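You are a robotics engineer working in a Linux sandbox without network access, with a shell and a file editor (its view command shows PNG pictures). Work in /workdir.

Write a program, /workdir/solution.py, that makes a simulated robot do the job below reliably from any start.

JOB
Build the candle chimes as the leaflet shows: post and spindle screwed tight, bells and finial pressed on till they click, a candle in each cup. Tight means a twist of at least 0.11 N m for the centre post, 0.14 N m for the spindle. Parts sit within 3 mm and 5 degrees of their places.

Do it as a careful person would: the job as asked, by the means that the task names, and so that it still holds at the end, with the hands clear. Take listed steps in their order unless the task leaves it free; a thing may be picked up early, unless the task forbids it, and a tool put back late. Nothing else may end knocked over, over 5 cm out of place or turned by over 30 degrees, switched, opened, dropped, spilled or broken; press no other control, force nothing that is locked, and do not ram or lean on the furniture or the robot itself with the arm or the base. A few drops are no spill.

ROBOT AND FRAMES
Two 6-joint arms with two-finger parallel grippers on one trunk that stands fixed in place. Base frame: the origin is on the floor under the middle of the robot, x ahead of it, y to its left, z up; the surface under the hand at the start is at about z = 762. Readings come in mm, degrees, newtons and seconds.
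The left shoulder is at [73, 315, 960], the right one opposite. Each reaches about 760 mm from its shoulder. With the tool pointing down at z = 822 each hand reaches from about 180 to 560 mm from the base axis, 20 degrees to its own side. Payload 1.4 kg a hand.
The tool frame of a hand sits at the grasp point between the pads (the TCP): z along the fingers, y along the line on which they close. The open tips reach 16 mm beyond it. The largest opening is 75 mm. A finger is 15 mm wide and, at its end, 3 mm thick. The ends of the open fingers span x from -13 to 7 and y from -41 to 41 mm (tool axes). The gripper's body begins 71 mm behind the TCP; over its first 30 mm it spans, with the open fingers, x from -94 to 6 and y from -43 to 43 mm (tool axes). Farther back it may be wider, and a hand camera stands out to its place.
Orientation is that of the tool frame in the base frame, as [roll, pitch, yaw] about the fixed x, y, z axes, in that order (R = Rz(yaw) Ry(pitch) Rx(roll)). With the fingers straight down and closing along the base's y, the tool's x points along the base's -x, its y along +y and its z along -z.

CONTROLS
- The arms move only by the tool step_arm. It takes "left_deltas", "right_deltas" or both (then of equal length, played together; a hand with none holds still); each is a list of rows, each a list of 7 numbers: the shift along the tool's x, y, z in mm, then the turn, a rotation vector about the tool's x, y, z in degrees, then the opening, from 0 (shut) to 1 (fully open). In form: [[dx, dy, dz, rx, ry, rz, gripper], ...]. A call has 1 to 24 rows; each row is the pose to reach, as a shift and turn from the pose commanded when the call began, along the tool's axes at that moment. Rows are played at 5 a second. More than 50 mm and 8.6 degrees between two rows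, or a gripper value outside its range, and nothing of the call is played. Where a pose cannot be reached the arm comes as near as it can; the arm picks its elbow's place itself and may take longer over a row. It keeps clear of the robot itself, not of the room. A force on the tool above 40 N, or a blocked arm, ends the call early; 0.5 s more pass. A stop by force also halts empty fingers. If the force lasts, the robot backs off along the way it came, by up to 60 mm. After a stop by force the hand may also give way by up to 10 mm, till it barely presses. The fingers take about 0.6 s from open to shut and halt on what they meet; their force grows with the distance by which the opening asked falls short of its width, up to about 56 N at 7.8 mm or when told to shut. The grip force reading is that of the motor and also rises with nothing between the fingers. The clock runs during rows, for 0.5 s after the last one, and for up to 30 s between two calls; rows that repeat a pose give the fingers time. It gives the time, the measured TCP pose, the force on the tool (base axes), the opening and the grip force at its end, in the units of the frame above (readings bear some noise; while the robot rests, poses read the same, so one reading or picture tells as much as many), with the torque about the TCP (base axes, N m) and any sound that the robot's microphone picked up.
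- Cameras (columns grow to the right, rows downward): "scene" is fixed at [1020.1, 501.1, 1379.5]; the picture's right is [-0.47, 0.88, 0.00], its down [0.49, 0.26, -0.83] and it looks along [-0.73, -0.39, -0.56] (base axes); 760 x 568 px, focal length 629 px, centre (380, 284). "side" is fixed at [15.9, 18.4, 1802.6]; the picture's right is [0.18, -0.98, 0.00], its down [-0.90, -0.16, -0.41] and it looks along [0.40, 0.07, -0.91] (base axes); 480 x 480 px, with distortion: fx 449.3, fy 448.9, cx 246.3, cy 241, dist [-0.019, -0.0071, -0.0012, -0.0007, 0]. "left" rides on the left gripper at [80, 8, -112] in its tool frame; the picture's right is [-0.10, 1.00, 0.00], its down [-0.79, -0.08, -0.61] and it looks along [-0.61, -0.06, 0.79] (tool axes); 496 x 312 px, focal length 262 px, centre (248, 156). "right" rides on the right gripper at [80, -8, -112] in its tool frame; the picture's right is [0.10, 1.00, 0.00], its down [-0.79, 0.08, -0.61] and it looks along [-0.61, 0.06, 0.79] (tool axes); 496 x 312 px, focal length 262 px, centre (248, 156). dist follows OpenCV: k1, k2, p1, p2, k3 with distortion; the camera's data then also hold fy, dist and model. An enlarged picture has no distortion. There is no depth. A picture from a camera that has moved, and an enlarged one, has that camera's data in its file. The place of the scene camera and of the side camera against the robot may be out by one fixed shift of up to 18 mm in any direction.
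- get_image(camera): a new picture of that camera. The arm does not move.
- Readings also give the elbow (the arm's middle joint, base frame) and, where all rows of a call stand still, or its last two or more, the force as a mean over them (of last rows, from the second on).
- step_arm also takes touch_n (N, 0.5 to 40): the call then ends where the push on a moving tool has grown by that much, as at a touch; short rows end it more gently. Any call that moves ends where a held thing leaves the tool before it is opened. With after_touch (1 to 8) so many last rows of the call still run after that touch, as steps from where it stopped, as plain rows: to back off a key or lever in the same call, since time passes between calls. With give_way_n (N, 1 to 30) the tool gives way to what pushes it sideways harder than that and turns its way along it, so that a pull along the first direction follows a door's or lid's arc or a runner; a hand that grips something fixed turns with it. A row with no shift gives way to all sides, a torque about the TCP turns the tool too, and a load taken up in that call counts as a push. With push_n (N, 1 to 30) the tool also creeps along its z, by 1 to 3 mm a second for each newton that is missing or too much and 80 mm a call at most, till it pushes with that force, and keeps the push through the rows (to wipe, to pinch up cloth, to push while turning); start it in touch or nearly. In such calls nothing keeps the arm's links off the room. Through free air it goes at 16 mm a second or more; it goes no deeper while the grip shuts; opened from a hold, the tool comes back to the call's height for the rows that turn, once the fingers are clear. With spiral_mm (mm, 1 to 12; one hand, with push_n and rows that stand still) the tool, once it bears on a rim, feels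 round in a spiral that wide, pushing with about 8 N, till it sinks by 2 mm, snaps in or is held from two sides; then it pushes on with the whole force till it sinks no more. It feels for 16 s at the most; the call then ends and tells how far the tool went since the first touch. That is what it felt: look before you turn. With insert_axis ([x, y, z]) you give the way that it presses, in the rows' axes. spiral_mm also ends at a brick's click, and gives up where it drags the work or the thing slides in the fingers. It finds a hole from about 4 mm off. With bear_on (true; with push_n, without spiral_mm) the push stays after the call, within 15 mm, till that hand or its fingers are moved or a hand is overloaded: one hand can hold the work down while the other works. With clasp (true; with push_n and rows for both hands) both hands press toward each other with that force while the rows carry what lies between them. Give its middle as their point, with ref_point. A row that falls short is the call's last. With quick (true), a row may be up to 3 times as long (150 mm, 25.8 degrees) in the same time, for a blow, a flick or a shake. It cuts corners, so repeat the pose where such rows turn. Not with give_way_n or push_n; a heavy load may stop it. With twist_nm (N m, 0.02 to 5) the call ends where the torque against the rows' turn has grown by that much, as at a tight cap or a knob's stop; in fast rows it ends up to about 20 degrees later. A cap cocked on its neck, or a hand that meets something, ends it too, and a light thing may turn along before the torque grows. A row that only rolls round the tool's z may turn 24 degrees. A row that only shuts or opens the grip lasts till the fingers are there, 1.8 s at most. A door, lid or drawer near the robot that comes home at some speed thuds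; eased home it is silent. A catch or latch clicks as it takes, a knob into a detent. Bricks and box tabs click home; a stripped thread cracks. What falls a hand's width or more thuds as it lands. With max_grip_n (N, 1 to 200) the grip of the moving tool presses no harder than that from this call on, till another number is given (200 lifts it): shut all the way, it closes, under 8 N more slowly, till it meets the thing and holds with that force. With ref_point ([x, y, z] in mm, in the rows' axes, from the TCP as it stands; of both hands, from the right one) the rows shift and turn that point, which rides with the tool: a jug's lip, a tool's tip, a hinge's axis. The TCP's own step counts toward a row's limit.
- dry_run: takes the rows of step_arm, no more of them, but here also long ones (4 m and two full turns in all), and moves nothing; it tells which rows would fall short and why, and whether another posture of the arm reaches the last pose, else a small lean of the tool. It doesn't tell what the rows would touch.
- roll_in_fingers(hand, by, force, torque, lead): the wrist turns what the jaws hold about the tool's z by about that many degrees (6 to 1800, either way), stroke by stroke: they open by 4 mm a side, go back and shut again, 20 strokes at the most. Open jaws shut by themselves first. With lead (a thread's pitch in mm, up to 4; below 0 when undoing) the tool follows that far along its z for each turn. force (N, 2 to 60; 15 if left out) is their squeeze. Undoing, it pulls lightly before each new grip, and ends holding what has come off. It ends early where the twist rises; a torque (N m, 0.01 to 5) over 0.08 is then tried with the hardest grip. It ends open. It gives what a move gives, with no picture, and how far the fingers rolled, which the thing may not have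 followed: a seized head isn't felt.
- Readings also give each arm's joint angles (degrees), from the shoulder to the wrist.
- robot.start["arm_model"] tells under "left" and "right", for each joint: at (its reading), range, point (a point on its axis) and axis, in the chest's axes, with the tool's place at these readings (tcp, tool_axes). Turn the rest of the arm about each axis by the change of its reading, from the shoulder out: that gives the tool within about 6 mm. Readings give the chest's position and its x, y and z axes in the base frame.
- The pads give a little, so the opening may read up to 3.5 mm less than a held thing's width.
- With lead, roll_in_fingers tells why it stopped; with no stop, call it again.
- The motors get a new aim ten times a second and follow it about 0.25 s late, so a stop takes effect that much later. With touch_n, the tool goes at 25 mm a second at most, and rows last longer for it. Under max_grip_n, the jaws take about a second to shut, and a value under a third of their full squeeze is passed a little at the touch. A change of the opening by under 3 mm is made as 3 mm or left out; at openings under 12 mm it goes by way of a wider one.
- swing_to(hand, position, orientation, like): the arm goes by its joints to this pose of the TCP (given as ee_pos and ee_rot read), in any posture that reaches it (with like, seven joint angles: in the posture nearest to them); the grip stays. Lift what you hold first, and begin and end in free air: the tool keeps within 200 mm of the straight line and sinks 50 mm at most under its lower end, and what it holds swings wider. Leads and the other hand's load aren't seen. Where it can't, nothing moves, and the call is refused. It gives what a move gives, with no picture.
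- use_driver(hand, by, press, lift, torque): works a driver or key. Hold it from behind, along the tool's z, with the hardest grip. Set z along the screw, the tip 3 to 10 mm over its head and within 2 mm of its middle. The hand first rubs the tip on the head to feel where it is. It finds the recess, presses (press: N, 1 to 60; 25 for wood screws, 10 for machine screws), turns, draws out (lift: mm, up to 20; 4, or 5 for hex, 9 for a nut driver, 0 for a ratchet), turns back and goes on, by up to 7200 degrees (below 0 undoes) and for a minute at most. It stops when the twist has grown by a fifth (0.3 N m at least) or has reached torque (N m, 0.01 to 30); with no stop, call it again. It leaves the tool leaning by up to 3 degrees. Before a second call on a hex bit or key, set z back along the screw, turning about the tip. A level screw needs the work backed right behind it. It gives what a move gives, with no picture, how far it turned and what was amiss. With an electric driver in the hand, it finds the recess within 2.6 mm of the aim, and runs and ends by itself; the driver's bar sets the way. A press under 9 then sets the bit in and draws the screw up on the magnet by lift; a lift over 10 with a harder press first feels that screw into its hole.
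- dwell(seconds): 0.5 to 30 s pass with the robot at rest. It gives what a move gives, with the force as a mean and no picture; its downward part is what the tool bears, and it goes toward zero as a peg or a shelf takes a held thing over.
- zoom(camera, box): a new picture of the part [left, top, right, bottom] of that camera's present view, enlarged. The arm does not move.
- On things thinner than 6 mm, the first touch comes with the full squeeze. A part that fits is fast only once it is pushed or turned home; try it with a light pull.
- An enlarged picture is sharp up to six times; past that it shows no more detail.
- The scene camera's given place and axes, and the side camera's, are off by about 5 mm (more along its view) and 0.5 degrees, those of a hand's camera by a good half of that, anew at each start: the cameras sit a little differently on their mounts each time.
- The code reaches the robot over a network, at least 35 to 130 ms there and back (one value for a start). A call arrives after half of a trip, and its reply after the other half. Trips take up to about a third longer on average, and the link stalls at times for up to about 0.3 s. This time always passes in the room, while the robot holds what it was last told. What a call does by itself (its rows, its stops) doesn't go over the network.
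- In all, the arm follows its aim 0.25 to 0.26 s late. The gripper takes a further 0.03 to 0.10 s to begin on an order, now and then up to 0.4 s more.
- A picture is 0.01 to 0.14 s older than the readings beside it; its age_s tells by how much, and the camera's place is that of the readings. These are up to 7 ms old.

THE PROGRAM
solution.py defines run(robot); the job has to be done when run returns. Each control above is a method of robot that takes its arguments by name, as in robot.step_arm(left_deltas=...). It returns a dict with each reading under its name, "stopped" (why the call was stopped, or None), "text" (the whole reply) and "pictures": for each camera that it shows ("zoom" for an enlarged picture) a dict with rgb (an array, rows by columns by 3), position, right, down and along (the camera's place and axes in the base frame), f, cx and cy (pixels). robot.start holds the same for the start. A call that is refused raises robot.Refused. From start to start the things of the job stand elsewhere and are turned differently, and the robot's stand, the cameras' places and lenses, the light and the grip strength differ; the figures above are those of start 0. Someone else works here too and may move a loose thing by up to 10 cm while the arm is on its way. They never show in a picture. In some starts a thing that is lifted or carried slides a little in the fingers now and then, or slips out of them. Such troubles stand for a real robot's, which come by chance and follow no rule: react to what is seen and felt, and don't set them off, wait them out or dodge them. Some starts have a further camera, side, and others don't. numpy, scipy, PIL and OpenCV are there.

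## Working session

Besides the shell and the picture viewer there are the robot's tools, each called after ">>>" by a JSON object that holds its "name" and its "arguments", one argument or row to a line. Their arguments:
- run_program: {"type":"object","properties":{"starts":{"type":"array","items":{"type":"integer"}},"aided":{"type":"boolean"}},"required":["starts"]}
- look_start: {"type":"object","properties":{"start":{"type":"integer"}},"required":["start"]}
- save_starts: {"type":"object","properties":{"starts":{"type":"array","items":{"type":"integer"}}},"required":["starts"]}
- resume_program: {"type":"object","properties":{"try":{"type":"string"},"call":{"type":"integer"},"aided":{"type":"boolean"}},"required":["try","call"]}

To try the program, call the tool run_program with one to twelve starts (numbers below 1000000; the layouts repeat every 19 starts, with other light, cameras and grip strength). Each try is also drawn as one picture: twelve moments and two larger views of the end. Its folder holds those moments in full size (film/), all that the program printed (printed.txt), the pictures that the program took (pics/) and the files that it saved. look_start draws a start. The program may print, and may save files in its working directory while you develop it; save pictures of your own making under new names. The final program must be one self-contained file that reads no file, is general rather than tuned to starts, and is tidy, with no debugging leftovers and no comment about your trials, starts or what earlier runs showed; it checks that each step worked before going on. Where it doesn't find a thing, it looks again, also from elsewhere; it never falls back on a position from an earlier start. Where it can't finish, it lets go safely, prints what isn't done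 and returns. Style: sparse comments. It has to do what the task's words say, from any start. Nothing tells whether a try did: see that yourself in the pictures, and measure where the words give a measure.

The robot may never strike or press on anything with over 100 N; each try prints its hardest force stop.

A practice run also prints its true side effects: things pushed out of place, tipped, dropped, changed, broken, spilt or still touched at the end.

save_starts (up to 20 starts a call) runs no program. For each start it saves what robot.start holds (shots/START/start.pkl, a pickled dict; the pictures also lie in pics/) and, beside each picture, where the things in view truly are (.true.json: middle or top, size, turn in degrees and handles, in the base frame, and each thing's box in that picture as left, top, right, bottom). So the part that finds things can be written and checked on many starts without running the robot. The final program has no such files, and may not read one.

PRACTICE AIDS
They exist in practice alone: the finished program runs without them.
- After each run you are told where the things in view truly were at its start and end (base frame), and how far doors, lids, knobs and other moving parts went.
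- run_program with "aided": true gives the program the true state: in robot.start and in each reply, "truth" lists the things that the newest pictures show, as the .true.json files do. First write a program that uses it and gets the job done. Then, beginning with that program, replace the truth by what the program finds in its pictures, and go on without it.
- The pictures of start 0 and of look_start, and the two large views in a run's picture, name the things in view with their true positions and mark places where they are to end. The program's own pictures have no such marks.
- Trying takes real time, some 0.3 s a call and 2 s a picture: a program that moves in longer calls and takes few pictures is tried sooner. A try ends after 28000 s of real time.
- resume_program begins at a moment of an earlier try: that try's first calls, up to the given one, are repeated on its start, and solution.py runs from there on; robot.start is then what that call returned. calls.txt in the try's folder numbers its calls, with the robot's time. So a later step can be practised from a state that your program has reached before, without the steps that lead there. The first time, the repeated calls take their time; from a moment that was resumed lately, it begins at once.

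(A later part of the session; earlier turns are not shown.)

>>> {"name": "run_program", "arguments": {
  "starts": [0,1,5,9],
  "aided": false
}}

```text
start 0: the program ran to its end; ended at 1139 s after 857 calls; force stops 0; side effects: none; picture: runs/016_start0/film.png
truly, at the start (base frame, mm): chime base middle [395.0, 82.0, 779.0], turned 172.0 degrees; chime candle middle [421.0, 399.0, 818.0], turned -74.0 degrees; chime candle middle [433.0, 356.0, 818.0], turned -74.0 degrees; chime candle middle [446.0, 312.0, 818.0], turned -74.0 degrees; chime candle middle [459.0, 269.0, 818.0], turned -74.0 degrees; bell arm middle [316.0, -45.0, 775.0], turned 3.0 degrees; vane wheel middle [454.0, -249.0, 806.0], turned 93.0 degrees; centre post middle [447.0, -90.0, 830.0], turned -113.0 degrees; spindle middle [296.0, -197.0, 773.0], turned -92.0 degrees; bell middle [277.0, 417.0, 777.0], turned 88.0 degrees; bell middle [247.0, 166.0, 777.0], turned 32.0 degrees; flame finial middle [379.0, 467.0, 771.0], turned -7.0 degrees; candle rack middle [440.0, 334.0, 775.0], turned -74.0 degrees; leaflet middle [661.0, 81.0, 895.0], turned -107.0 degrees
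truly, at the end (base frame, mm): chime base middle [394.0, 82.0, 779.0], turned 172.0 degrees; chime candle middle [360.0, 129.0, 822.0], turned 62.0 degrees; chime candle middle [438.0, 116.0, 822.0], turned -58.0 degrees; chime candle middle [350.0, 49.0, 822.0], turned -117.0 degrees; chime candle middle [427.0, 38.0, 822.0], turned -116.0 degrees; bell arm middle [394.0, 83.0, 912.0], turned -8.0 degrees; vane wheel middle [394.0, 82.0, 963.0], turned 129.0 degrees; centre post middle [394.0, 82.0, 853.0], turned -110.0 degrees; spindle middle [394.0, 82.0, 951.0], turned 177.0 degrees; bell middle [337.0, 91.0, 921.0], turned 40.0 degrees; bell middle [452.0, 75.0, 921.0], turned 27.0 degrees; flame finial middle [396.0, 82.0, 1017.0], turned 138.0 degrees; candle rack middle [439.0, 335.0, 775.0], turned -74.0 degrees; travel candle middle [20.0, -520.0, 758.0], turned -168.0 degrees; tea light box middle [30.0, -620.0, 757.0], turned 178.0 degrees; matchbox middle [-85.0, -620.0, 749.0], turned -174.0 degrees

start 1: the program ran to its end; ended at 170 s after 150 calls; force stops 0; side effects: none; picture: runs/016_start1/film.png
truly, at the start (base frame, mm): chime base middle [400.0, 21.0, 779.0], turned -92.0 degrees; chime candle middle [501.0, 319.0, 818.0], turned -92.0 degrees; chime candle middle [499.0, 274.0, 818.0], turned -92.0 degrees; chime candle middle [497.0, 229.0, 818.0], turned -92.0 degrees; chime candle middle [496.0, 184.0, 818.0], turned -92.0 degrees; bell arm middle [357.0, -153.0, 775.0], turned -18.0 degrees; vane wheel middle [446.0, -345.0, 806.0], turned -31.0 degrees; centre post middle [493.0, -93.0, 830.0], turned -87.0 degrees; spindle middle [227.0, -21.0, 773.0], turned 29.0 degrees; bell middle [219.0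, 76.0, 777.0], turned 162.0 degrees; bell middle [413.0, 172.0, 777.0], turned 134.0 degrees; flame finial middle [545.0, 387.0, 771.0], turned 54.0 degrees; candle rack middle [498.0, 252.0, 775.0], turned -92.0 degrees; flapjack middle [523.0, 694.0, 779.0], turned -170.0 degrees; leaflet middle [679.0, 35.0, 895.0], turned -86.0 degrees
truly, at the end (base frame, mm): chime base middle [400.0, 21.0, 779.0], turned -92.0 degrees; chime candle middle [501.0, 319.0, 818.0], turned -92.0 degrees; chime candle middle [499.0, 274.0, 818.0], turned -92.0 degrees; chime candle middle [497.0, 229.0, 818.0], turned -92.0 degrees; chime candle middle [496.0, 184.0, 818.0], turned -92.0 degrees; bell arm middle [357.0, -153.0, 775.0], turned -18.0 degrees; vane wheel middle [446.0, -345.0, 806.0], turned -31.0 degrees; centre post middle [400.0, 21.0, 856.0], turned -122.0 degrees; spindle middle [227.0, -21.0, 773.0], turned 29.0 degrees; bell middle [219.0, 76.0, 777.0], turned 162.0 degrees; bell middle [413.0, 172.0, 777.0], turned 134.0 degrees; flame finial middle [545.0, 387.0, 771.0], turned 54.0 degrees; travel candle middle [20.0, -620.0, 758.0], turned -168.0 degrees; candle rack middle [498.0, 252.0, 775.0], turned -92.0 degrees; tea light box middle [30.0, -720.0, 757.0], turned 178.0 degrees
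stopped out of reach

start 5: the program ran to its end; ended at 180 s after 149 calls; force stops 0; side effects: none; picture: runs/016_start5/film.png
truly, at the start (base frame, mm): chime base middle [403.0, 50.0, 779.0], turned 25.0 degrees; chime candle middle [479.0, 355.0, 818.0], turned -89.0 degrees; chime candle middle [480.0, 310.0, 818.0], turned -89.0 degrees; chime candle middle [481.0, 265.0, 818.0], turned -89.0 degrees; chime candle middle [482.0, 220.0, 818.0], turned -89.0 degrees; bell arm middle [382.0, -106.0, 775.0], turned -17.0 degrees; vane wheel middle [401.0, -260.0, 806.0], turned -66.0 degrees; centre post middle [522.0, -109.0, 830.0], turned -97.0 degrees; spindle middle [567.0, -155.0, 773.0], turned 154.0 degrees; bell middle [393.0, 235.0, 777.0], turned 107.0 degrees; bell middle [374.0, 465.0, 777.0], turned 50.0 degrees; flame finial middle [595.0, 325.0, 771.0], turned 84.0 degrees; travel candle middle [70.0, -570.0, 758.0], turned -168.0 degrees; candle rack middle [480.0, 287.0, 775.0], turned -89.0 degrees; tea light box middle [80.0, -670.0, 757.0], turned 178.0 degrees; votive box middle [-35.0, -570.0, 761.0], turned 176.0 degrees
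truly, at the end (base frame, mm): chime base middle [403.0, 50.0, 779.0], turned 25.0 degrees; chime candle middle [479.0, 355.0, 818.0], turned -89.0 degrees; chime candle middle [480.0, 310.0, 818.0], turned -89.0 degrees; chime candle middle [481.0, 265.0, 818.0], turned -89.0 degrees; chime candle middle [482.0, 220.0, 818.0], turned -89.0 degrees; bell arm middle [382.0, -106.0, 775.0], turned -17.0 degrees; vane wheel middle [401.0, -260.0, 806.0], turned -66.0 degrees; centre post middle [403.0, 50.0, 856.0], turned -117.0 degrees; spindle middle [567.0, -155.0, 773.0], turned 154.0 degrees; bell middle [393.0, 235.0, 777.0], turned 107.0 degrees; bell middle [374.0, 465.0, 777.0], turned 50.0 degrees; flame finial middle [595.0, 325.0, 771.0], turned 84.0 degrees; travel candle middle [70.0, -570.0, 758.0], turned -168.0 degrees; candle rack middle [480.0, 287.0, 775.0], turned -89.0 degrees; tea light box middle [80.0, -670.0, 757.0], turned 178.0 degrees; votive box middle [-35.0, -570.0, 761.0], turned 176.0 degrees
stopped out of reach

start 9: the program ran to its end; ended at 179 s after 155 calls; force stops 0; side effects: none; picture: runs/016_start9/film.png
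truly, at the start (base frame, mm): chime base middle [392.0, -30.0, 779.0], turned -99.0 degrees; chime candle middle [509.0, 389.0, 818.0], turned -66.0 degrees; chime candle middle [528.0, 347.0, 818.0], turned -66.0 degrees; chime candle middle [546.0, 306.0, 818.0], turned -66.0 degrees; chime candle middle [564.0, 265.0, 818.0], turned -66.0 degrees; bell arm middle [335.0, -175.0, 775.0], turned -9.0 degrees; vane wheel middle [454.0, -296.0, 806.0], turned 175.0 degrees; centre post middle [546.0, -92.0, 830.0], turned -97.0 degrees; spindle middle [533.0, 21.0, 773.0], turned -103.0 degrees; bell middle [400.0, 160.0, 777.0], turned 112.0 degrees; bell middle [403.0, 225.0, 777.0], turned -118.0 degrees; flame finial middle [293.0, 402.0, 771.0], turned 110.0 degrees; tea light box middle [80.0, -670.0, 757.0], turned 178.0 degrees; candle rack middle [537.0, 327.0, 775.0], turned -66.0 degrees; votive box middle [-35.0, -570.0, 761.0], turned 176.0 degrees; matchbox middle [-35.0, -670.0, 749.0], turned -174.0 degrees
truly, at the end (base frame, mm): chime base middle [392.0, -30.0, 779.0], turned -99.0 degrees; chime candle middle [509.0, 389.0, 818.0], turned -66.0 degrees; chime candle middle [528.0, 347.0, 818.0], turned -66.0 degrees; chime candle middle [546.0, 306.0, 818.0], turned -66.0 degrees; chime candle middle [564.0, 265.0, 818.0], turned -66.0 degrees; bell arm middle [335.0, -175.0, 775.0], turned -9.0 degrees; vane wheel middle [454.0, -296.0, 806.0], turned 175.0 degrees; centre post middle [392.0, -30.0, 856.0], turned -121.0 degrees; spindle middle [533.0, 21.0, 773.0], turned -103.0 degrees; bell middle [400.0, 160.0, 777.0], turned 112.0 degrees; bell middle [403.0, 225.0, 777.0], turned -118.0 degrees; flame finial middle [293.0, 402.0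, 771.0], turned 110.0 degrees; tea light box middle [80.0, -670.0, 757.0], turned 178.0 degrees; votive box middle [-35.0, -570.0, 761.0], turned 176.0 degrees; candle rack middle [537.0, 327.0, 775.0], turned -66.0 degrees; matchbox middle [-35.0, -670.0, 749.0], turned -174.0 degrees
stopped out of reach
```

View /workdir/runs/016_start0/film.png

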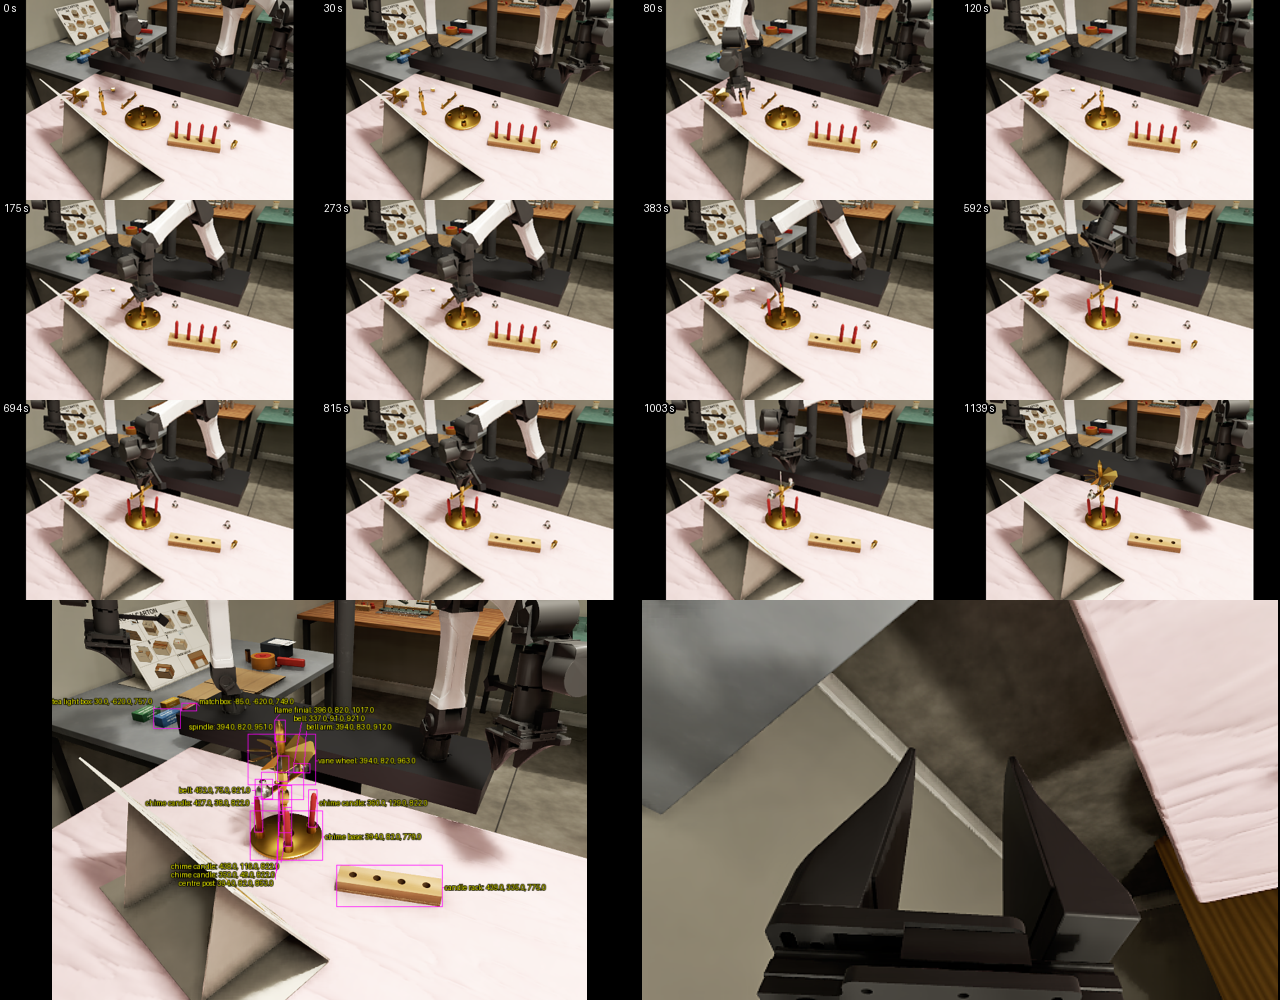

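```bash
cd /workdir; grep -E "^(--|STEP|TROUBLE|STOP|CRASH|END|DONE|CHECK| OPTION| hover| sunk| in hand| tight| VERI| route)|snap" runs/016_start0/log.txt | cut -c1-200; tail -32 runs/016_start1/log.txt | cut -c1-250
```

```text
CHECKPOINT 0 call 40 t64 cpu26 
STEP 0 post screwed tight 
-- start_thread post 
-- take post 
 OPTION of 5: 96 right [('lean 15 toward 40', array([444.7, -92.1, 848. ])), ('lean 15 toward 47', array([393. ,  79.4, 874. ]))] 
-- grasp right post 
-- approach right post 
 route right 3 cpu0.2 
-- check right post 
 in hand 1.2,1.6,3.1 tilt 0.5 yaw -1 
 route right 3 cpu0.1 
-- enter right base 
 hover -0.3,-0.0,10.5 tilt 0.2 yaw -0 
 sunk 1.6,-0.4,0.2 tilt 0.3 yaw -0 
-- release right base 
 VERIFIED post -0.1,-0.0,-0.5 tilt 0.2 yaw -127 
-- screw post 
 route right 3 cpu2.9 
-- approach left post 
-- check left post 
-- tighten left post 
 tight True 
 VERIFIED post -0.1,0.0,-0.2 tilt 0.1 yaw -112 
CHECKPOINT 1 call 201 t318 cpu40 
STEP 1 candle 1 in its cup 
-- take candle 
 OPTION of 6: 97 left [('lean 15 toward 6', array([456.7, 269.7, 843.1])), ('lean 15 toward -39', array([425.3,  39.8, 847.2]))] 
-- grasp left candle 
-- approach left candle 
 route left 3 cpu0.2 
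-- check left candle 
 in hand -0.1,-1.4,1.9 tilt 0.5 yaw 0 
 route left 3 cpu0.3 
-- enter left base 
 hover -0.1,0.9,19.4 tilt 0.3 yaw -0 
 sunk 0.9,-0.7,-0.2 tilt 0.0 yaw -0 
-- release left base 
 VERIFIED candle -0.3,0.1,-0.2 tilt 0.2 yaw -21 
CHECKPOINT 2 call 245 t361 cpu44 
STEP 2 candle 2 in its cup 
-- take candle 
 OPTION of 5: 96 left [('lean 0 toward -54', array([445.4, 314.5, 842. ])), ('lean 0 toward -99', array([349.8,  50.9, 846.2]))] 
-- grasp left candle 
-- approach left candle 
 route left 3 cpu0.2 
-- check left candle 
 in hand -1.0,-0.4,2.8 tilt 0.2 yaw -0 
 route left 3 cpu0.8 
-- enter left base 
 hover 0.4,0.4,20.4 tilt 0.1 yaw 1 
 sunk -0.1,-0.7,-0.2 tilt 0.1 yaw 1 
-- release left base 
 VERIFIED candle -0.2,-0.5,0.0 tilt 0.1 yaw -19 
CHECKPOINT 3 call 279 t401 cpu49 
STEP 3 candle 3 in its cup 
-- take candle 
 OPTION of 5: 95 left [('lean 15 toward 6', array([429.7, 357.1, 843.1])), ('lean 15 toward 21', array([435.6, 113.8, 847.1]))] 
-- grasp left candle 
-- approach left candle 
 route left 3 cpu0.1 
-- check left candle 
 in hand -1.0,-1.4,1.6 tilt 0.6 yaw 0 
 route left 3 cpu0.2 
-- enter left base 
 hover -0.1,-0.0,21.2 tilt 0.0 yaw -0 
 sunk -0.2,-0.3,-0.4 tilt 0.1 yaw -0 
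-- release left base 
 VERIFIED candle 0.0,0.8,-0.2 tilt 0.7 yaw 39 
CHECKPOINT 4 call 324 t445 cpu53 
STEP 4 candle 4 in its cup 
-- take candle 
 OPTION of 5: 91 left [('lean 0 toward -54', array([419.8, 402.1, 842. ])), ('lean 0 toward 81', array([361.2, 125.3, 846.1]))] 
-- grasp left candle 
-- approach left candle 
 route left 3 cpu0.2 
-- check left candle 
 in hand -0.8,-0.5,3.4 tilt 0.3 yaw 0 
 route left 3 cpu0.2 
-- enter left base 
 hover -0.2,-0.5,20.7 tilt 0.2 yaw 0 
 sunk -1.2,0.6,-0.6 tilt 0.1 yaw 0 
-- release left base 
 VERIFIED candle -1.1,-0.4,-0.4 tilt 4.8 yaw 155 
CHECKPOINT 5 call 360 t483 cpu58 
STEP 5 bell arm on the post 
-- take arm 
 OPTION of 5: 82 left [('lean 15 toward 3', array([311.3, -45.8, 781.4])), ('lean 15 toward -9', array([391.3,  82.7, 918.6]))] 
-- grasp left arm 
-- approach left arm 
 route left 4 cpu0.2 
-- check left arm 
 in hand 0.3,0.1,1.7 tilt 0.2 yaw -0 
 route left 3 cpu0.3 
-- enter left post 
 hover 0.3,-0.3,24.9 tilt 0.2 yaw -0 
 sunk -0.4,-0.5,0.1 tilt 0.4 yaw -0 
-- release left post 
 VERIFIED arm -0.6,0.2,-0.1 tilt 0.4 yaw 24 
CHECKPOINT 6 call 403 t524 cpu62 
STEP 6 spindle screwed tight 
-- start_thread spindle 
-- take spindle 
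 OPTION of 3: 86 right [('lean 11 toward -49', array([ 275.3, -175.7,  781.1])), ('lean 78 toward 50', array([389.4,  75.6, 927. ]))] 
-- grasp right spindle 
-- approach right spindle 
-- check right spindle 
 in hand -0.0,0.2,-0.8 tilt 0.7 yaw -0 
 route right 3 cpu0.4 
-- enter right post 
 hover -0.6,-0.1,6.6 tilt 0.3 yaw -0 
 sunk 1.5,0.8,2.7 tilt 1.0 yaw -0 
 hover -1.5,-0.0,1.5 tilt 1.0 yaw -0 
 sunk -0.0,-0.1,0.3 tilt 0.5 yaw -0 
-- release right post 
 VERIFIED spindle -0.0,0.0,0.1 tilt 0.1 yaw 72 
-- screw spindle 
 route right 3 cpu0.2 
-- approach left spindle 
 route left 3 cpu0.2 
-- check left spindle 
-- tighten left spindle 
 tight True 
 VERIFIED spindle -0.1,0.2,0.4 tilt 0.1 yaw 139 
CHECKPOINT 7 call 617 t878 cpu80 
STEP 7 bell 1 pressed on 
-- take bell 
 route left 3 cpu0.5 
 OPTION of 5: 83 right [('lean 28 toward 60', array([244.3, 163. , 795.7])), ('lean 28 toward 52', array([448.1,  70.6, 941. ]))] 
-- grasp right bell 
-- approach right bell 
 route right 3 cpu0.9 
-- check right bell 
 in hand 0.1,0.7,0.1 tilt 1.7 yaw 0 
 route right 3 cpu0.7 
-- enter right arm 
 hover 0.8,-0.8,11.8 tilt 0.2 yaw -2 
 sunk 0.5,1.1,-0.2 tilt 0.6 yaw -2 
-- press bell 
  #670 t938 R4 14.2mm 2.8d g0 > 448.7 67.2 936.5 F-1,-0,15 M-0.03 op12.6 sq47  {'heard': 'snap'} 
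-- release right arm 
 VERIFIED bell 0.3,0.1,0.1 tilt 0.5 yaw -1 
CHECKPOINT 8 call 678 t947 cpu88 
STEP 8 bell 2 pressed on 
-- take bell 
 OPTION of 5: 86 left [('lean 10 toward 40', array([274.8, 416.6, 795.5])), ('lean 10 toward -8', array([333.3,  91.7, 940.8]))] 
-- grasp left bell 
-- approach left bell 
-- check left bell 
 in hand 0.9,0.8,0.3 tilt 0.6 yaw 1 
 route left 3 cpu0.5 
-- enter left arm 
 hover 0.0,-0.1,14.1 tilt 0.5 yaw 1 
 sunk 0.7,-0.3,1.5 tilt 0.5 yaw 1 
-- press bell 
  #724 t994 L4 6.1mm 1.2d g0 > 331.8 93.0 937.5 F-0,-0,16 M-0.01 op12.9 sq50  {'heard': 'snap'} 
-- release left arm 
 VERIFIED bell 0.4,-0.0,0.3 tilt 0.8 yaw -41 
CHECKPOINT 9 call 732 t1002 cpu95 
STEP 9 vane wheel on the spindle 
-- take wheel 
 OPTION of 3: 83 right [('lean 45 toward 13', array([ 446.4, -251.4,  838.5])), ('lean 45 toward 49', array([390. ,  78.1, 995.8]))] 
-- grasp right wheel 
-- approach right wheel 
-- check right wheel 
 in hand 0.2,0.1,1.0 tilt 0.2 yaw -0 
 route right 4 cpu0.5 
-- enter right spindle 
 hover -0.5,0.2,26.3 tilt 0.1 yaw -1 
 sunk -0.1,-1.4,-0.4 tilt 0.5 yaw -1 
-- release right spindle 
 VERIFIED wheel 0.2,-0.6,-0.0 tilt 0.0 yaw 19 
CHECKPOINT 10 call 782 t1053 cpu101 
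STEP 10 finial pressed on 
-- take finial 
 OPTION of 2: 78 left [('lean 6 toward -8', array([368.7, 469.9, 779.9])), ('lean 90 toward -32', array([ 387.8,   87.7, 1007. ]))] 
-- grasp left finial 
-- approach left finial 
-- check left finial 
 in hand -0.9,0.1,0.6 tilt 1.0 yaw 0 
 route left 4 cpu0.5 
-- enter left wheel 
 hover -0.4,-0.4,12.7 tilt 0.1 yaw -0 
 sunk 1.1,-0.5,0.2 tilt 0.6 yaw -0 
-- press finial 
-- release left wheel 
 VERIFIED finial -0.3,-0.1,-0.5 tilt 2.7 yaw -158 
 OPTION of 6: 118 left [('lean 23 toward -30', array([ 391.9,   85.1, 1016.5]))] 
-- grasp left finial 
-- approach left finial 
 route left 3 cpu0.3 
-- check left finial 
  #844 t1120 L4 9.0mm 1.9d g0 > 391.3 87.0 1013.2 F-1,1,15 M-0.03 op17.0 sq49  {'heard': 'snap'} 
-- release left wheel 
 VERIFIED finial -0.6,-0.7,-0.3 tilt 2.1 yaw -155 
DONE 
END t1139 cpu111 
    say('STEP',k,st[0]); job.persist(*st[1:])
                         ~~~~~~~~~~~^^^^^^^^^
  File "solution.py", line 1900, in persist
    raise trouble
  File "solution.py", line 1897, in persist
    return action(*arguments)
  File "solution.py", line 1850, in screw_on
    self.screw(part)
    ~~~~~~~~~~^^^^^^
  File "solution.py", line 1985, in g
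    t=_time.process_time(); r=f(s,*a,**k)
                              ~^^^^^^^^^^
  File "solution.py", line 1792, in screw
    self.approach(arm, part, inv(part.world()) @ at(arc[len(arc) // 2]))
    ~~~~~~~~~~~~~^^^^^^^^^^^^^^^^^^^^^^^^^^^^^^^^^^^^^^^^^^^^^^^^^^^^^^^
  File "solution.py", line 1985, in g
    t=_time.process_time(); r=f(s,*a,**k)
                              ~^^^^^^^^^^
  File "solution.py", line 1538, in approach
    self.travel(arm, shifted(part.world() @ G, UP * headroom(part, G)))
    ~~~~~~~~~~~^^^^^^^^^^^^^^^^^^^^^^^^^^^^^^^^^^^^^^^^^^^^^^^^^^^^^^^^
  File "solution.py", line 979, in travel
    raise Trouble("out of reach")
devmod.Trouble: out of reach
 
  #145 t164 L2 0.0mm 0.0d g50 > 250.7 467.9 1068.5 F0,-1,1 M0.00 op50.1 sq0   
  #146 t165 L3 15.8mm 0.2d g50 > 250.7 467.6 1068.8 F-1,-0,-1 M-0.01 op50.1 sq0  {'left hand out of reach, approached as far as the arm can': 'row 1 (row 1: joint 4 at its end (1 is at the shoulder); short by 7.0 mm and 0.0 degrees)'} 
  #147 t166 hand=left > 250.7 467.6 1068.8 F-0,0,-1 M0.04 op50.1 sq0   
  #148 t167 L4 83.8mm 1.0d g50 > 250.6 469.2 985.8 F1,0,1 M-0.01 op50.1 sq0   
  #149 t168 R2 0.0mm 0.0d g73 > 250.7 -470.4 984.6 F0,-2,0 M0.01 op72.8 sq0   
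  #150 t170 R5 32.4mm 0.2d g73 > 250.3 -469.1 1015.3 F-2,1,-2 M0.02 op72.8 sq0   
END t170 cpu33 
```

```bash
cd /workdir && awk '/STEP 0/,/CHECKPOINT 1/' runs/016_start0/log.txt | cut -c1-170 | sed -n '1,95p;140,200p'
```

```text
STEP 0 post screwed tight 
-- start_thread post 
-- take post 
 OPTION of 5: 96 right [('lean 15 toward 40', array([444.7, -92.1, 848. ])), ('lean 15 toward 47', array([393. ,  79.4, 874. ]))] 
-- grasp right post 
-- approach right post 
  #43 t70 R1 0.0mm 0.0d g44 > 407.5 -2.4 936.7 F0,0,-1 M0.02 op43.9 sq0   
 route right 3 cpu0.2 
  #44 t74 R15 99.0mm 64.4d g44 > 444.7 -91.6 928.7 F2,1,0 M-0.02 op43.9 sq0   
-- check right post 
   @45 right: fing 88/0.5 post 81/1.8 base 92/0.2 
   @46 scene: post 89/0.2 
  #47 t78 R10 69.4mm 1.1d g44 touch_=18 > 444.7 -92.0 866.5 F1,0,2 M-0.01 op43.9 sq0   
   @48 right: fing 85/1.6 fing 74/0.1 post 75/0.8 base 85/0.3 arm 83/0.2 
  #49 t80 R4 17.5mm 0.6d g44 touch_=18 > 444.1 -94.1 849.7 F-1,-1,0 M-0.03 op43.9 sq0   
   @50 right: fing 75/0.2 fing 71/0.1 post 73/0.3 
  #51 t81 R2 2.6mm 0.4d g44 > 444.9 -92.7 848.5 F0,0,0 M0.00 op43.9 sq0   
  #52 t82 R2 0.6mm 0.2d g44 > 445.0 -92.7 848.4 F1,0,1 M-0.05 op43.9 sq0   
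  #53 t83 R2 0.6mm 0.2d g44 > 442.6 -92.7 844.9 F-3,-1,1 M0.01 op43.9 sq0   
  #54 t86 R3 0.0mm 0.0d g0 max_gr=25 > 443.3 -93.0 845.0 F0,-0,1 M0.00 op20.1 sq23   
  #55 t88 R6 48.1mm 0.4d g0 > 441.4 -94.8 884.0 F0,-0,-1 M-0.02 op20.1 sq22   
   @56 right: fing 70/0.1 fing 56/0.1 post 62/0.9 post 62/1.0 
 in hand 1.2,1.6,3.1 tilt 0.5 yaw -1 
 route right 3 cpu0.1 
  #57 t90 R8 179.3mm 5.2d g0 > 391.0 76.9 891.0 F-2,-2,-2 M0.02 op20.1 sq23   
-- enter right base 
   @58 right: fing 69/0.1 fing 51/0.0 base 85/1.8 post 55/0.2 post 57/0.5 cand 82/1.5 fini 59/1.8 
   @59 scene: base 85/0.5 post 73/0.7 
  #60 t92 R2 11.6mm 0.5d g0 > 391.7 77.3 876.1 F-2,-3,-2 M-0.01 op20.1 sq22   
  #61 t93 R2 2.9mm 0.3d g0 > 390.8 77.8 878.0 F-1,-2,-2 M0.03 op20.1 sq23   
  #62 t94 R1 1.8mm 0.2d g0 > 390.6 77.6 878.1 F-5,-5,-3 M0.07 op20.1 sq22   
  #63 t95 R1 2.0mm 0.1d g0 > 391.0 76.8 881.9 F-2,-3,-2 M-0.01 op20.1 sq23   
  #64 t95 R1 0.6mm 0.2d g0 > 392.2 77.5 884.7 F-5,-6,-2 M0.00 op20.1 sq22   
   @65 right: fing 69/0.0 fing 50/0.0 base 86/1.0 post 56/0.3 post 57/0.6 cand 83/0.4 fini 69/1.1 
   @66 scene: base 84/0.2 post 69/0.3 post 70/2.4 
  #67 t97 R1 2.5mm 0.5d g0 > 390.8 77.9 883.0 F3,3,1 M-0.02 op20.1 sq22   
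  #68 t98 R1 1.1mm 0.3d g0 > 390.4 78.9 882.9 F5,6,0 M0.07 op20.1 sq23   
  #69 t99 R1 1.0mm 0.1d g0 > 391.3 77.9 882.1 F0,1,-1 M0.05 op20.1 sq23   
 hover -0.3,-0.0,10.5 tilt 0.2 yaw -0 
  #70 t100 R2 3.4mm 0.1d g0 > 391.5 78.0 879.2 F1,0,0 M-0.02 op20.1 sq22   
  #71 t100 R2 2.7mm 0.1d g0 > 391.1 78.1 874.9 F3,2,0 M-0.01 op20.1 sq22   
  #72 t102 R2 2.3mm 0.1d g0 > 391.7 78.2 872.1 F2,2,0 M0.00 op20.1 sq22   
  #73 t102 R2 2.9mm 0.2d g0 > 392.1 77.7 871.7 F-1,-0,0 M0.06 op20.1 sq22   
  #74 t104 R3 3.2mm 0.1d g0 > 392.7 77.1 871.8 F3,4,0 M-0.04 op20.1 sq22   
 sunk 1.6,-0.4,0.2 tilt 0.3 yaw -0 
   @75 right: fing 67/0.0 fing 48/0.0 base 85/1.3 post 53/0.1 post 53/0.5 
   @76 scene: base 85/0.1 post 68/0.2 post 67/1.0 
  #83 t108 R7 4.2mm 48.2d g0 twist_=0.2 > 389.7 82.1 871.0 F-3,-4,-2 M0.06 op20.1 sq23   
-- release right base 
  #84 t109 R1 0.7mm 0.4d g0 > 389.6 82.2 871.3 F0,-0,0 M0.02 op20.1 sq23   
  #85 t110 R3 0.0mm 0.0d g36 > 389.8 81.9 870.8 F2,0,0 M-0.03 op37.1 sq0   
  #86 t112 R4 22.9mm 0.2d g36 > 390.4 82.4 895.3 F1,0,-0 M0.02 op37.1 sq0   
   @87 right: fing 84/0.0 fing 79/0.1 base 88/0.4 post 77/0.5 
   @88 scene: base 86/0.1 post 78/0.1 
 VERIFIED post -0.1,-0.0,-0.5 tilt 0.2 yaw -127 
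-- screw post 
 route right 3 cpu2.9 
  #89 t120 R20 577.8mm 39.1d g36 > 250.7 -471.1 983.4 F1,-0,1 M0.00 op37.1 sq0   
-- approach left post 
  #92 t121 L1 0.0mm 0.0d g44 > 249.6 469.5 985.0 F-0,1,0 M0.02 op43.9 sq0   
  #93 t125 L13 413.1mm 73.6d g44 > 393.8 80.8 956.7 F-2,2,0 M0.04 op43.9 sq0   
-- check left post 
   @94 left: fing 87/0.3 fing 84/1.9 post 80/2.6 base 93/1.3 arm 84/0.2 
   @95 scene: post 86/0.1 
  #96 t129 L10 69.7mm 1.9d g44 touch_=18 > 392.7 81.8 886.2 F2,-0,1 M-0.01 op43.9 sq0   
   @97 left: fing 76/0.1 fing 75/0.4 post 76/0.4 base 91/0.4 arm 88/0.2 
  #98 t130 L3 14.2mm 0.7d g44 touch_=18 > 393.5 81.8 875.1 F0,-0,0 M-0.02 op43.9 sq0   
   @99 left: fing 70/0.1 fing 69/0.2 post 76/0.4 
  #100 t132 L2 2.3mm 0.6d g44 > 393.4 82.5 872.1 F-0,0,1 M0.03 op43.9 sq0   
  #101 t134 L12 4.5mm 87.9d g44 > 394.8 80.6 870.8 F4,-2,1 M0.00 op43.9 sq0   
   @102 left: fing 73/0.1 fing 76/0.1 base 90/2.7 post 83/0.2 
  #103 t136 L2 3.1mm 0.5d g44 > 394.4 81.8 871.6 F-1,-0,-1 M0.01 op43.9 sq0   
  #104 t137 L2 0.9mm 0.1d g44 > 394.9 81.4 872.3 F-1,1,-1 M0.00 op43.9 sq0   
  #105 t139 L3 0.0mm 0.0d g0 max_gr=25 > 394.0 81.9 873.3 F-2,0,0 M0.02 op20.7 sq21   
  #106 t140 L4 13.6mm 2.3d g0 > 394.4 82.8 872.7 F1,0,4 M0.03 op20.7 sq22   
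  #107 t146 L22 7.8mm 168.1d g0 twist_=0.18 > 393.5 80.3 872.3 F2,-3,5 M0.04 op20.1 sq21   
  #108 t148 L4 10.2mm 1.3d g0 > 393.7 80.8 872.7 F1,-0,1 M-0.03 op20.1 sq21   
  #109 t149 L2 0.0mm 0.0d g40 > 393.7 80.5 872.7 F2,-1,0 M0.01 op40.8 sq0   
  #110 t154 L22 6.9mm 167.8d g40 > 395.3 83.3 870.6 F2,-2,-0 M-0.04 op40.8 sq0   
   @111 left: fing 72/0.1 fing 74/0.1 base 89/1.4 post 83/0.3 
  #112 t155 L2 2.4mm 0.6d g40 > 393.9 81.5 871.4 F2,-1,3 M-0.03 op40.8 sq0   
  #113 t156 L2 0.7mm 0.2d g40 > 394.3 82.5 871.7 F1,0,-0 M0.04 op40.8 sq0   
  #114 t157 L2 0.8mm 0.2d g40 > 394.2 82.2 871.6 F-0,0,-1 M-0.01 op40.8 sq0   
  #115 t159 L3 0.0mm 0.0d g0 max_gr=25 > 394.0 81.3 873.4 F-1,-0,0 M0.03 op20.7 sq21   
  #116 t161 L4 13.9mm 2.1d g0 > 394.6 82.3 872.7 F0,-0,5 M-0.01 op20.7 sq21   
  #117 t167 L22 5.9mm 168.1d g0 twist_=0.18 > 393.1 79.8 872.9 F5,-3,5 M0.08 op20.7 sq22   
  #118 t168 L4 11.0mm 1.6d g0 > 393.1 80.4 873.1 F3,-2,-0 M0.01 op20.7 sq22   
  #119 t169 L2 0.0mm 0.0d g40 > 393.6 80.7 872.7 F-0,-1,-1 M-0.02 op40.5 sq0   
  #120 t174 L22 6.9mm 168.2d g40 > 396.1 84.8 871.8 F2,-1,-1 M-0.05 op40.5 sq0   
   @121 left: fing 72/0.0 fing 77/0.1 base 89/0.7 post 80/0.4 
  #122 t175 L2 3.8mm 0.4d g40 > 394.5 83.2 871.0 F0,0,0 M-0.02 op40.5 sq0   
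  #123 t176 L2 1.1mm 0.2d g40 > 394.4 82.7 871.0 F2,-0,0 M-0.01 op40.5 sq0   
  #124 t177 L2 0.8mm 0.2d g40 > 393.5 82.5 870.6 F0,0,-0 M-0.01 op40.5 sq0   
  #125 t180 L3 0.0mm 0.0d g0 max_gr=25 > 394.3 81.6 871.3 F-1,1,-0 M-0.01 op21.1 sq22   
  #126 t181 L4 15.8mm 2.3d g0 > 395.3 83.1 870.7 F-0,-0,4 M-0.01 op21.1 sq21   
  #171 t274 L2 5.4mm 1.2d g40 > 394.2 83.1 869.3 F-0,1,-1 M-0.02 op40.8 sq0   
  #172 t275 L2 1.1mm 0.3d g40 > 394.6 82.0 870.0 F-0,0,0 M-0.01 op40.8 sq0   
  #173 t277 L3 0.0mm 0.0d g0 max_gr=25 > 394.6 82.4 869.8 F0,-0,1 M0.00 op20.7 sq21   
  #174 t279 L4 15.1mm 2.5d g0 > 395.2 83.0 869.1 F2,-1,4 M-0.01 op20.7 sq21   
  #175 t284 L22 6.3mm 168.2d g0 twist_=0.18 > 393.1 78.3 868.8 F5,-3,7 M0.06 op20.7 sq22   
  #176 t285 L4 10.4mm 1.5d g0 > 393.2 79.1 869.0 F2,-0,-0 M0.00 op20.7 sq22   
  #177 t287 L2 0.0mm 0.0d g40 > 393.1 78.8 868.9 F1,0,-0 M0.01 op40.8 sq0   
  #178 t292 L22 10.8mm 168.0d g40 > 398.7 85.8 867.6 F-2,1,-0 M-0.06 op40.8 sq0   
   @179 left: fing 74/0.0 fing 75/0.0 base 88/0.6 post 77/0.7 
  #180 t293 L2 6.7mm 1.7d g40 touch_=18 > 395.0 82.1 869.3 F1,-0,0 M-0.04 op40.8 sq0   
  #181 t294 L2 0.7mm 0.2d g40 > 395.0 82.1 869.2 F1,-1,-0 M0.01 op40.8 sq0   
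  #182 t295 L2 0.7mm 0.2d g40 > 394.8 81.8 869.2 F1,-1,0 M-0.04 op40.8 sq0   
  #183 t297 L3 0.0mm 0.0d g0 max_gr=25 > 394.2 81.2 869.8 F-1,0,-0 M-0.05 op21.1 sq22   
  #184 t298 L4 14.1mm 2.3d g0 > 395.1 82.4 869.1 F2,-2,5 M0.01 op21.1 sq21   
  #185 t303 L22 5.2mm 168.3d g0 twist_=0.18 > 394.4 78.9 869.2 F1,0,0 M-0.01 op20.1 sq21 row 14 (left): the torque grew by the amount asked; the commanded pose is now the
-- tighten left post 
  #186 t304 L2 0.0mm 0.0d g0 max_gr=200 > 394.6 79.2 869.1 F0,-1,-0 M0.04 op19.4 sq54   
  #187 t305 L4 10.7mm 0.8d g0 > 395.1 79.2 868.6 F1,-1,5 M0.03 op19.4 sq55   
  #188 t307 L4 10.9mm 0.7d g0 > 394.9 79.0 868.1 F2,-1,9 M0.10 op19.4 sq54   
  #189 t308 L4 9.4mm 0.7d g0 > 394.8 78.9 867.6 F-0,0,12 M0.05 op19.4 sq55   
  #190 t309 L2 0.9mm 2.6d g0 > 394.3 78.1 867.4 F-1,0,11 M0.29 op19.4 sq54   
  #191 t310 L2 0.2mm 1.0d g0 > 394.3 78.1 867.4 F-1,-1,11 M0.34 op19.4 sq54   
  #192 t311 L2 0.2mm 1.0d g0 > 394.3 78.1 867.4 F0,-2,11 M0.46 op19.4 sq54   
  #193 t312 L2 0.2mm 1.0d g0 > 394.3 78.0 867.4 F1,-2,13 M0.50 op19.7 sq55   
  #194 t313 L4 13.7mm 4.3d g0 > 394.5 78.1 867.9 F-2,2,6 M0.10 op19.7 sq55   
 tight True 
  #195 t315 L4 15.7mm 1.2d g0 > 394.4 78.5 869.0 F0,-0,1 M0.13 op19.7 sq55   
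  #196 t316 L2 0.0mm 0.0d g40 > 394.5 78.6 869.0 F-1,1,-0 M-0.02 op40.5 sq0   
  #197 t318 L10 86.1mm 0.4d g40 > 394.1 78.5 952.7 F-1,1,-1 M0.01 op40.5 sq0   
   @198 left: base 95/3.8 post 76/0.2 arm 90/1.9 
   @199 scene: base 88/0.3 
   @200 left: base 95/0.1 post 79/0.1 arm 90/0.0 
   @201 scene: base 87/0.0 post 82/0.6 
 VERIFIED post -0.1,0.0,-0.2 tilt 0.1 yaw -112 
BELIEF base 395,82,778 y81 t0; leaflet 660,80,894 y-108 t0; rack 441,334,775 y106 t0; candle 460,270,818 y106 t0; candle 447,313,818 y106 t0; candle 435,356,818 y106 t0; 
CHECKPOINT 1 call 201 t318 cpu40 
```

```bash
cd /workdir && awk '/STEP 4/,/CHECKPOINT 5/' runs/016_start0/log.txt | cut -c1-170 | tail -28; grep -n "cand" runs/016_start0/log.txt | tail -5 | cut -c1-400; ls runs/016_start0 | head -5; ls runs/016_start0/pics | tail -8; ls runs/016_start0/pics | wc -l; du -sh runs/016_start0; df -h . | tail -1
```

```text
-- enter left base 
   @340 left: fing 44/0.0 fing 73/0.0 base 90/2.2 cand 73/0.3 cand 91/0.3 post 78/0.2 
   @341 scene: base 86/0.0 cand 86/1.5 
  #342 t469 L2 10.7mm 0.1d g0 > 360.7 123.6 865.3 F3,-1,-0 M0.01 op11.6 sq13   
   @343 left: fing 42/0.0 fing 79/0.0 base 89/0.1 cand 80/0.3 post 75/0.1 
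   @344 scene: base 84/0.0 cand 74/0.6 
 hover -0.2,-0.5,20.7 tilt 0.2 yaw 0 
  #345 t471 L2 4.0mm 0.2d g0 > 361.8 123.8 861.8 F2,-1,1 M0.01 op11.6 sq13   
  #346 t472 L2 2.9mm 0.1d g0 > 361.2 123.0 859.1 F0,0,0 M0.01 op11.6 sq13   
  #347 t473 L2 3.0mm 0.1d g0 > 360.7 122.5 855.2 F0,0,-0 M-0.02 op11.6 sq14   
  #348 t474 L2 2.4mm 0.1d g0 > 360.5 123.0 853.1 F-1,0,-1 M-0.01 op11.6 sq13   
  #349 t474 L2 3.1mm 0.2d g0 > 361.1 122.7 850.4 F0,0,-0 M0.02 op11.6 sq12   
  #350 t475 L2 3.2mm 0.1d g0 > 361.6 122.7 847.5 F-0,-0,-0 M-0.01 op11.6 sq13   
  #351 t476 L2 3.3mm 0.1d g0 > 361.3 122.4 844.5 F0,0,2 M-0.03 op11.6 sq13   
  #352 t478 L2 3.2mm 0.1d g0 > 361.5 122.7 844.3 F0,-0,4 M0.02 op11.6 sq13   
  #353 t478 L2 1.6mm 0.1d g0 > 362.0 123.6 844.0 F-2,0,5 M0.05 op11.6 sq13   
 sunk -1.2,0.6,-0.6 tilt 0.1 yaw 0 
   @354 left: fing 37/0.0 fing 78/0.0 base 90/1.5 cand 68/0.0 cand 76/0.9 
   @355 scene: base 84/0.0 cand 77/0.3 
-- release left base 
  #356 t480 L1 4.1mm 0.3d g0 > 361.4 122.1 844.5 F1,-1,2 M-0.01 op11.6 sq13   
  #357 t481 L3 0.0mm 0.0d g28 > 361.2 121.9 844.4 F0,0,1 M-0.01 op28.6 sq0   
  #358 t483 L8 71.6mm 0.4d g28 > 360.1 122.1 909.0 F-0,-0,0 M-0.01 op28.6 sq0   
   @359 left: fing 91/0.0 fing 96/0.0 base 88/0.5 cand 77!5/5.1 cand 95/0.1 post 77/0.1 
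   @360 scene: base 83/0.0 cand 89/4.3 
 VERIFIED candle -1.1,-0.4,-0.4 tilt 4.8 yaw 155 
BELIEF base 394,81,778 y81 t0; leaflet 660,80,894 y-108 t0; rack 439,335,775 y106 t0; candle 427,37,822 y60 t0; candle 350,48,822 y62 t0; candle 439,115,821 y119 t0; cand
CHECKPOINT 5 call 360 t483 cpu58 
867:   @710 left: fing 47/0.0 fing 74/0.0 arm 74/0.2 bell 79/0.2 base 87/0.2 cand 87/0.1 cand 83/0.1 cand 89/0.1 cand 79/0.0 post 85/0.0 bell 62/0.0 spin 65/0.1 
892:   @731 left: fing 85/0.0 fing 89/0.0 arm 82/0.3 bell 84/0.6 base 86/0.6 cand 88/0.1 cand 72/0.1 cand 87/0.1 cand 93/0.2 post 87/0.1 bell 75/0.3 spin 72/0.1 
895:BELIEF base 393,82,778 y81 t0; leaflet 660,80,894 y-108 t0; rack 439,335,775 y106 t0; candle 427,37,822 y61 t0; candle 349,49,822 y61 t0; candle 438,116,821 y119 t0; candle 359,129,821 y-122 t4; wheel 452,-249,806 y92 t0; post 393,82,852 y-31 t0; arm 393,83,912 y-8 t0; finial 380,468,770 y171 t96; bell 451,74,921 y-8 t0; bell 336,91,921 y-48 t0; spindle 394,82,951 y108 t0; 
958:BELIEF base 394,82,778 y81 t0; leaflet 660,80,894 y-108 t0; rack 439,336,775 y106 t0; candle 427,38,822 y61 t0; candle 350,49,822 y61 t0; candle 438,116,821 y119 t0; candle 359,129,821 y-122 t4; wheel 394,83,963 y128 t0; post 394,82,852 y-31 t0; arm 393,83,912 y-8 t0; finial 380,468,770 y171 t96; bell 451,74,921 y-8 t0; bell 336,91,921 y-48 t0; spindle 394,82,951 y109 t0; 
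1051:BELIEF base 394,82,778 y81 t0; leaflet 660,80,894 y-108 t0; rack 439,336,775 y106 t0; candle 427,37,822 y61 t0; candle 350,49,822 y61 t0; candle 438,116,821 y119 t0; candle 359,129,821 y-122 t4; wheel 394,83,963 y128 t0; post 394,82,852 y-31 t0; arm 393,83,912 y-8 t0; bell 451,74,921 y-7 t0; bell 336,91,921 y-48 t0; spindle 394,82,951 y109 t0; finial 396,82,1017 y-26 t2; 
c0003_right.jpg
c0005_right.jpg
c0008_right.jpg
c0011_left.jpg
c0013_left.jpg
890_zoom.json
890_zoom.png
892_zoom.json
892_zoom.png
909_zoom.json
909_zoom.png
910_zoom.json
910_zoom.png
454
99M	runs/016_start0
/dev/vda        252G  5.8G   76G   8% /
```

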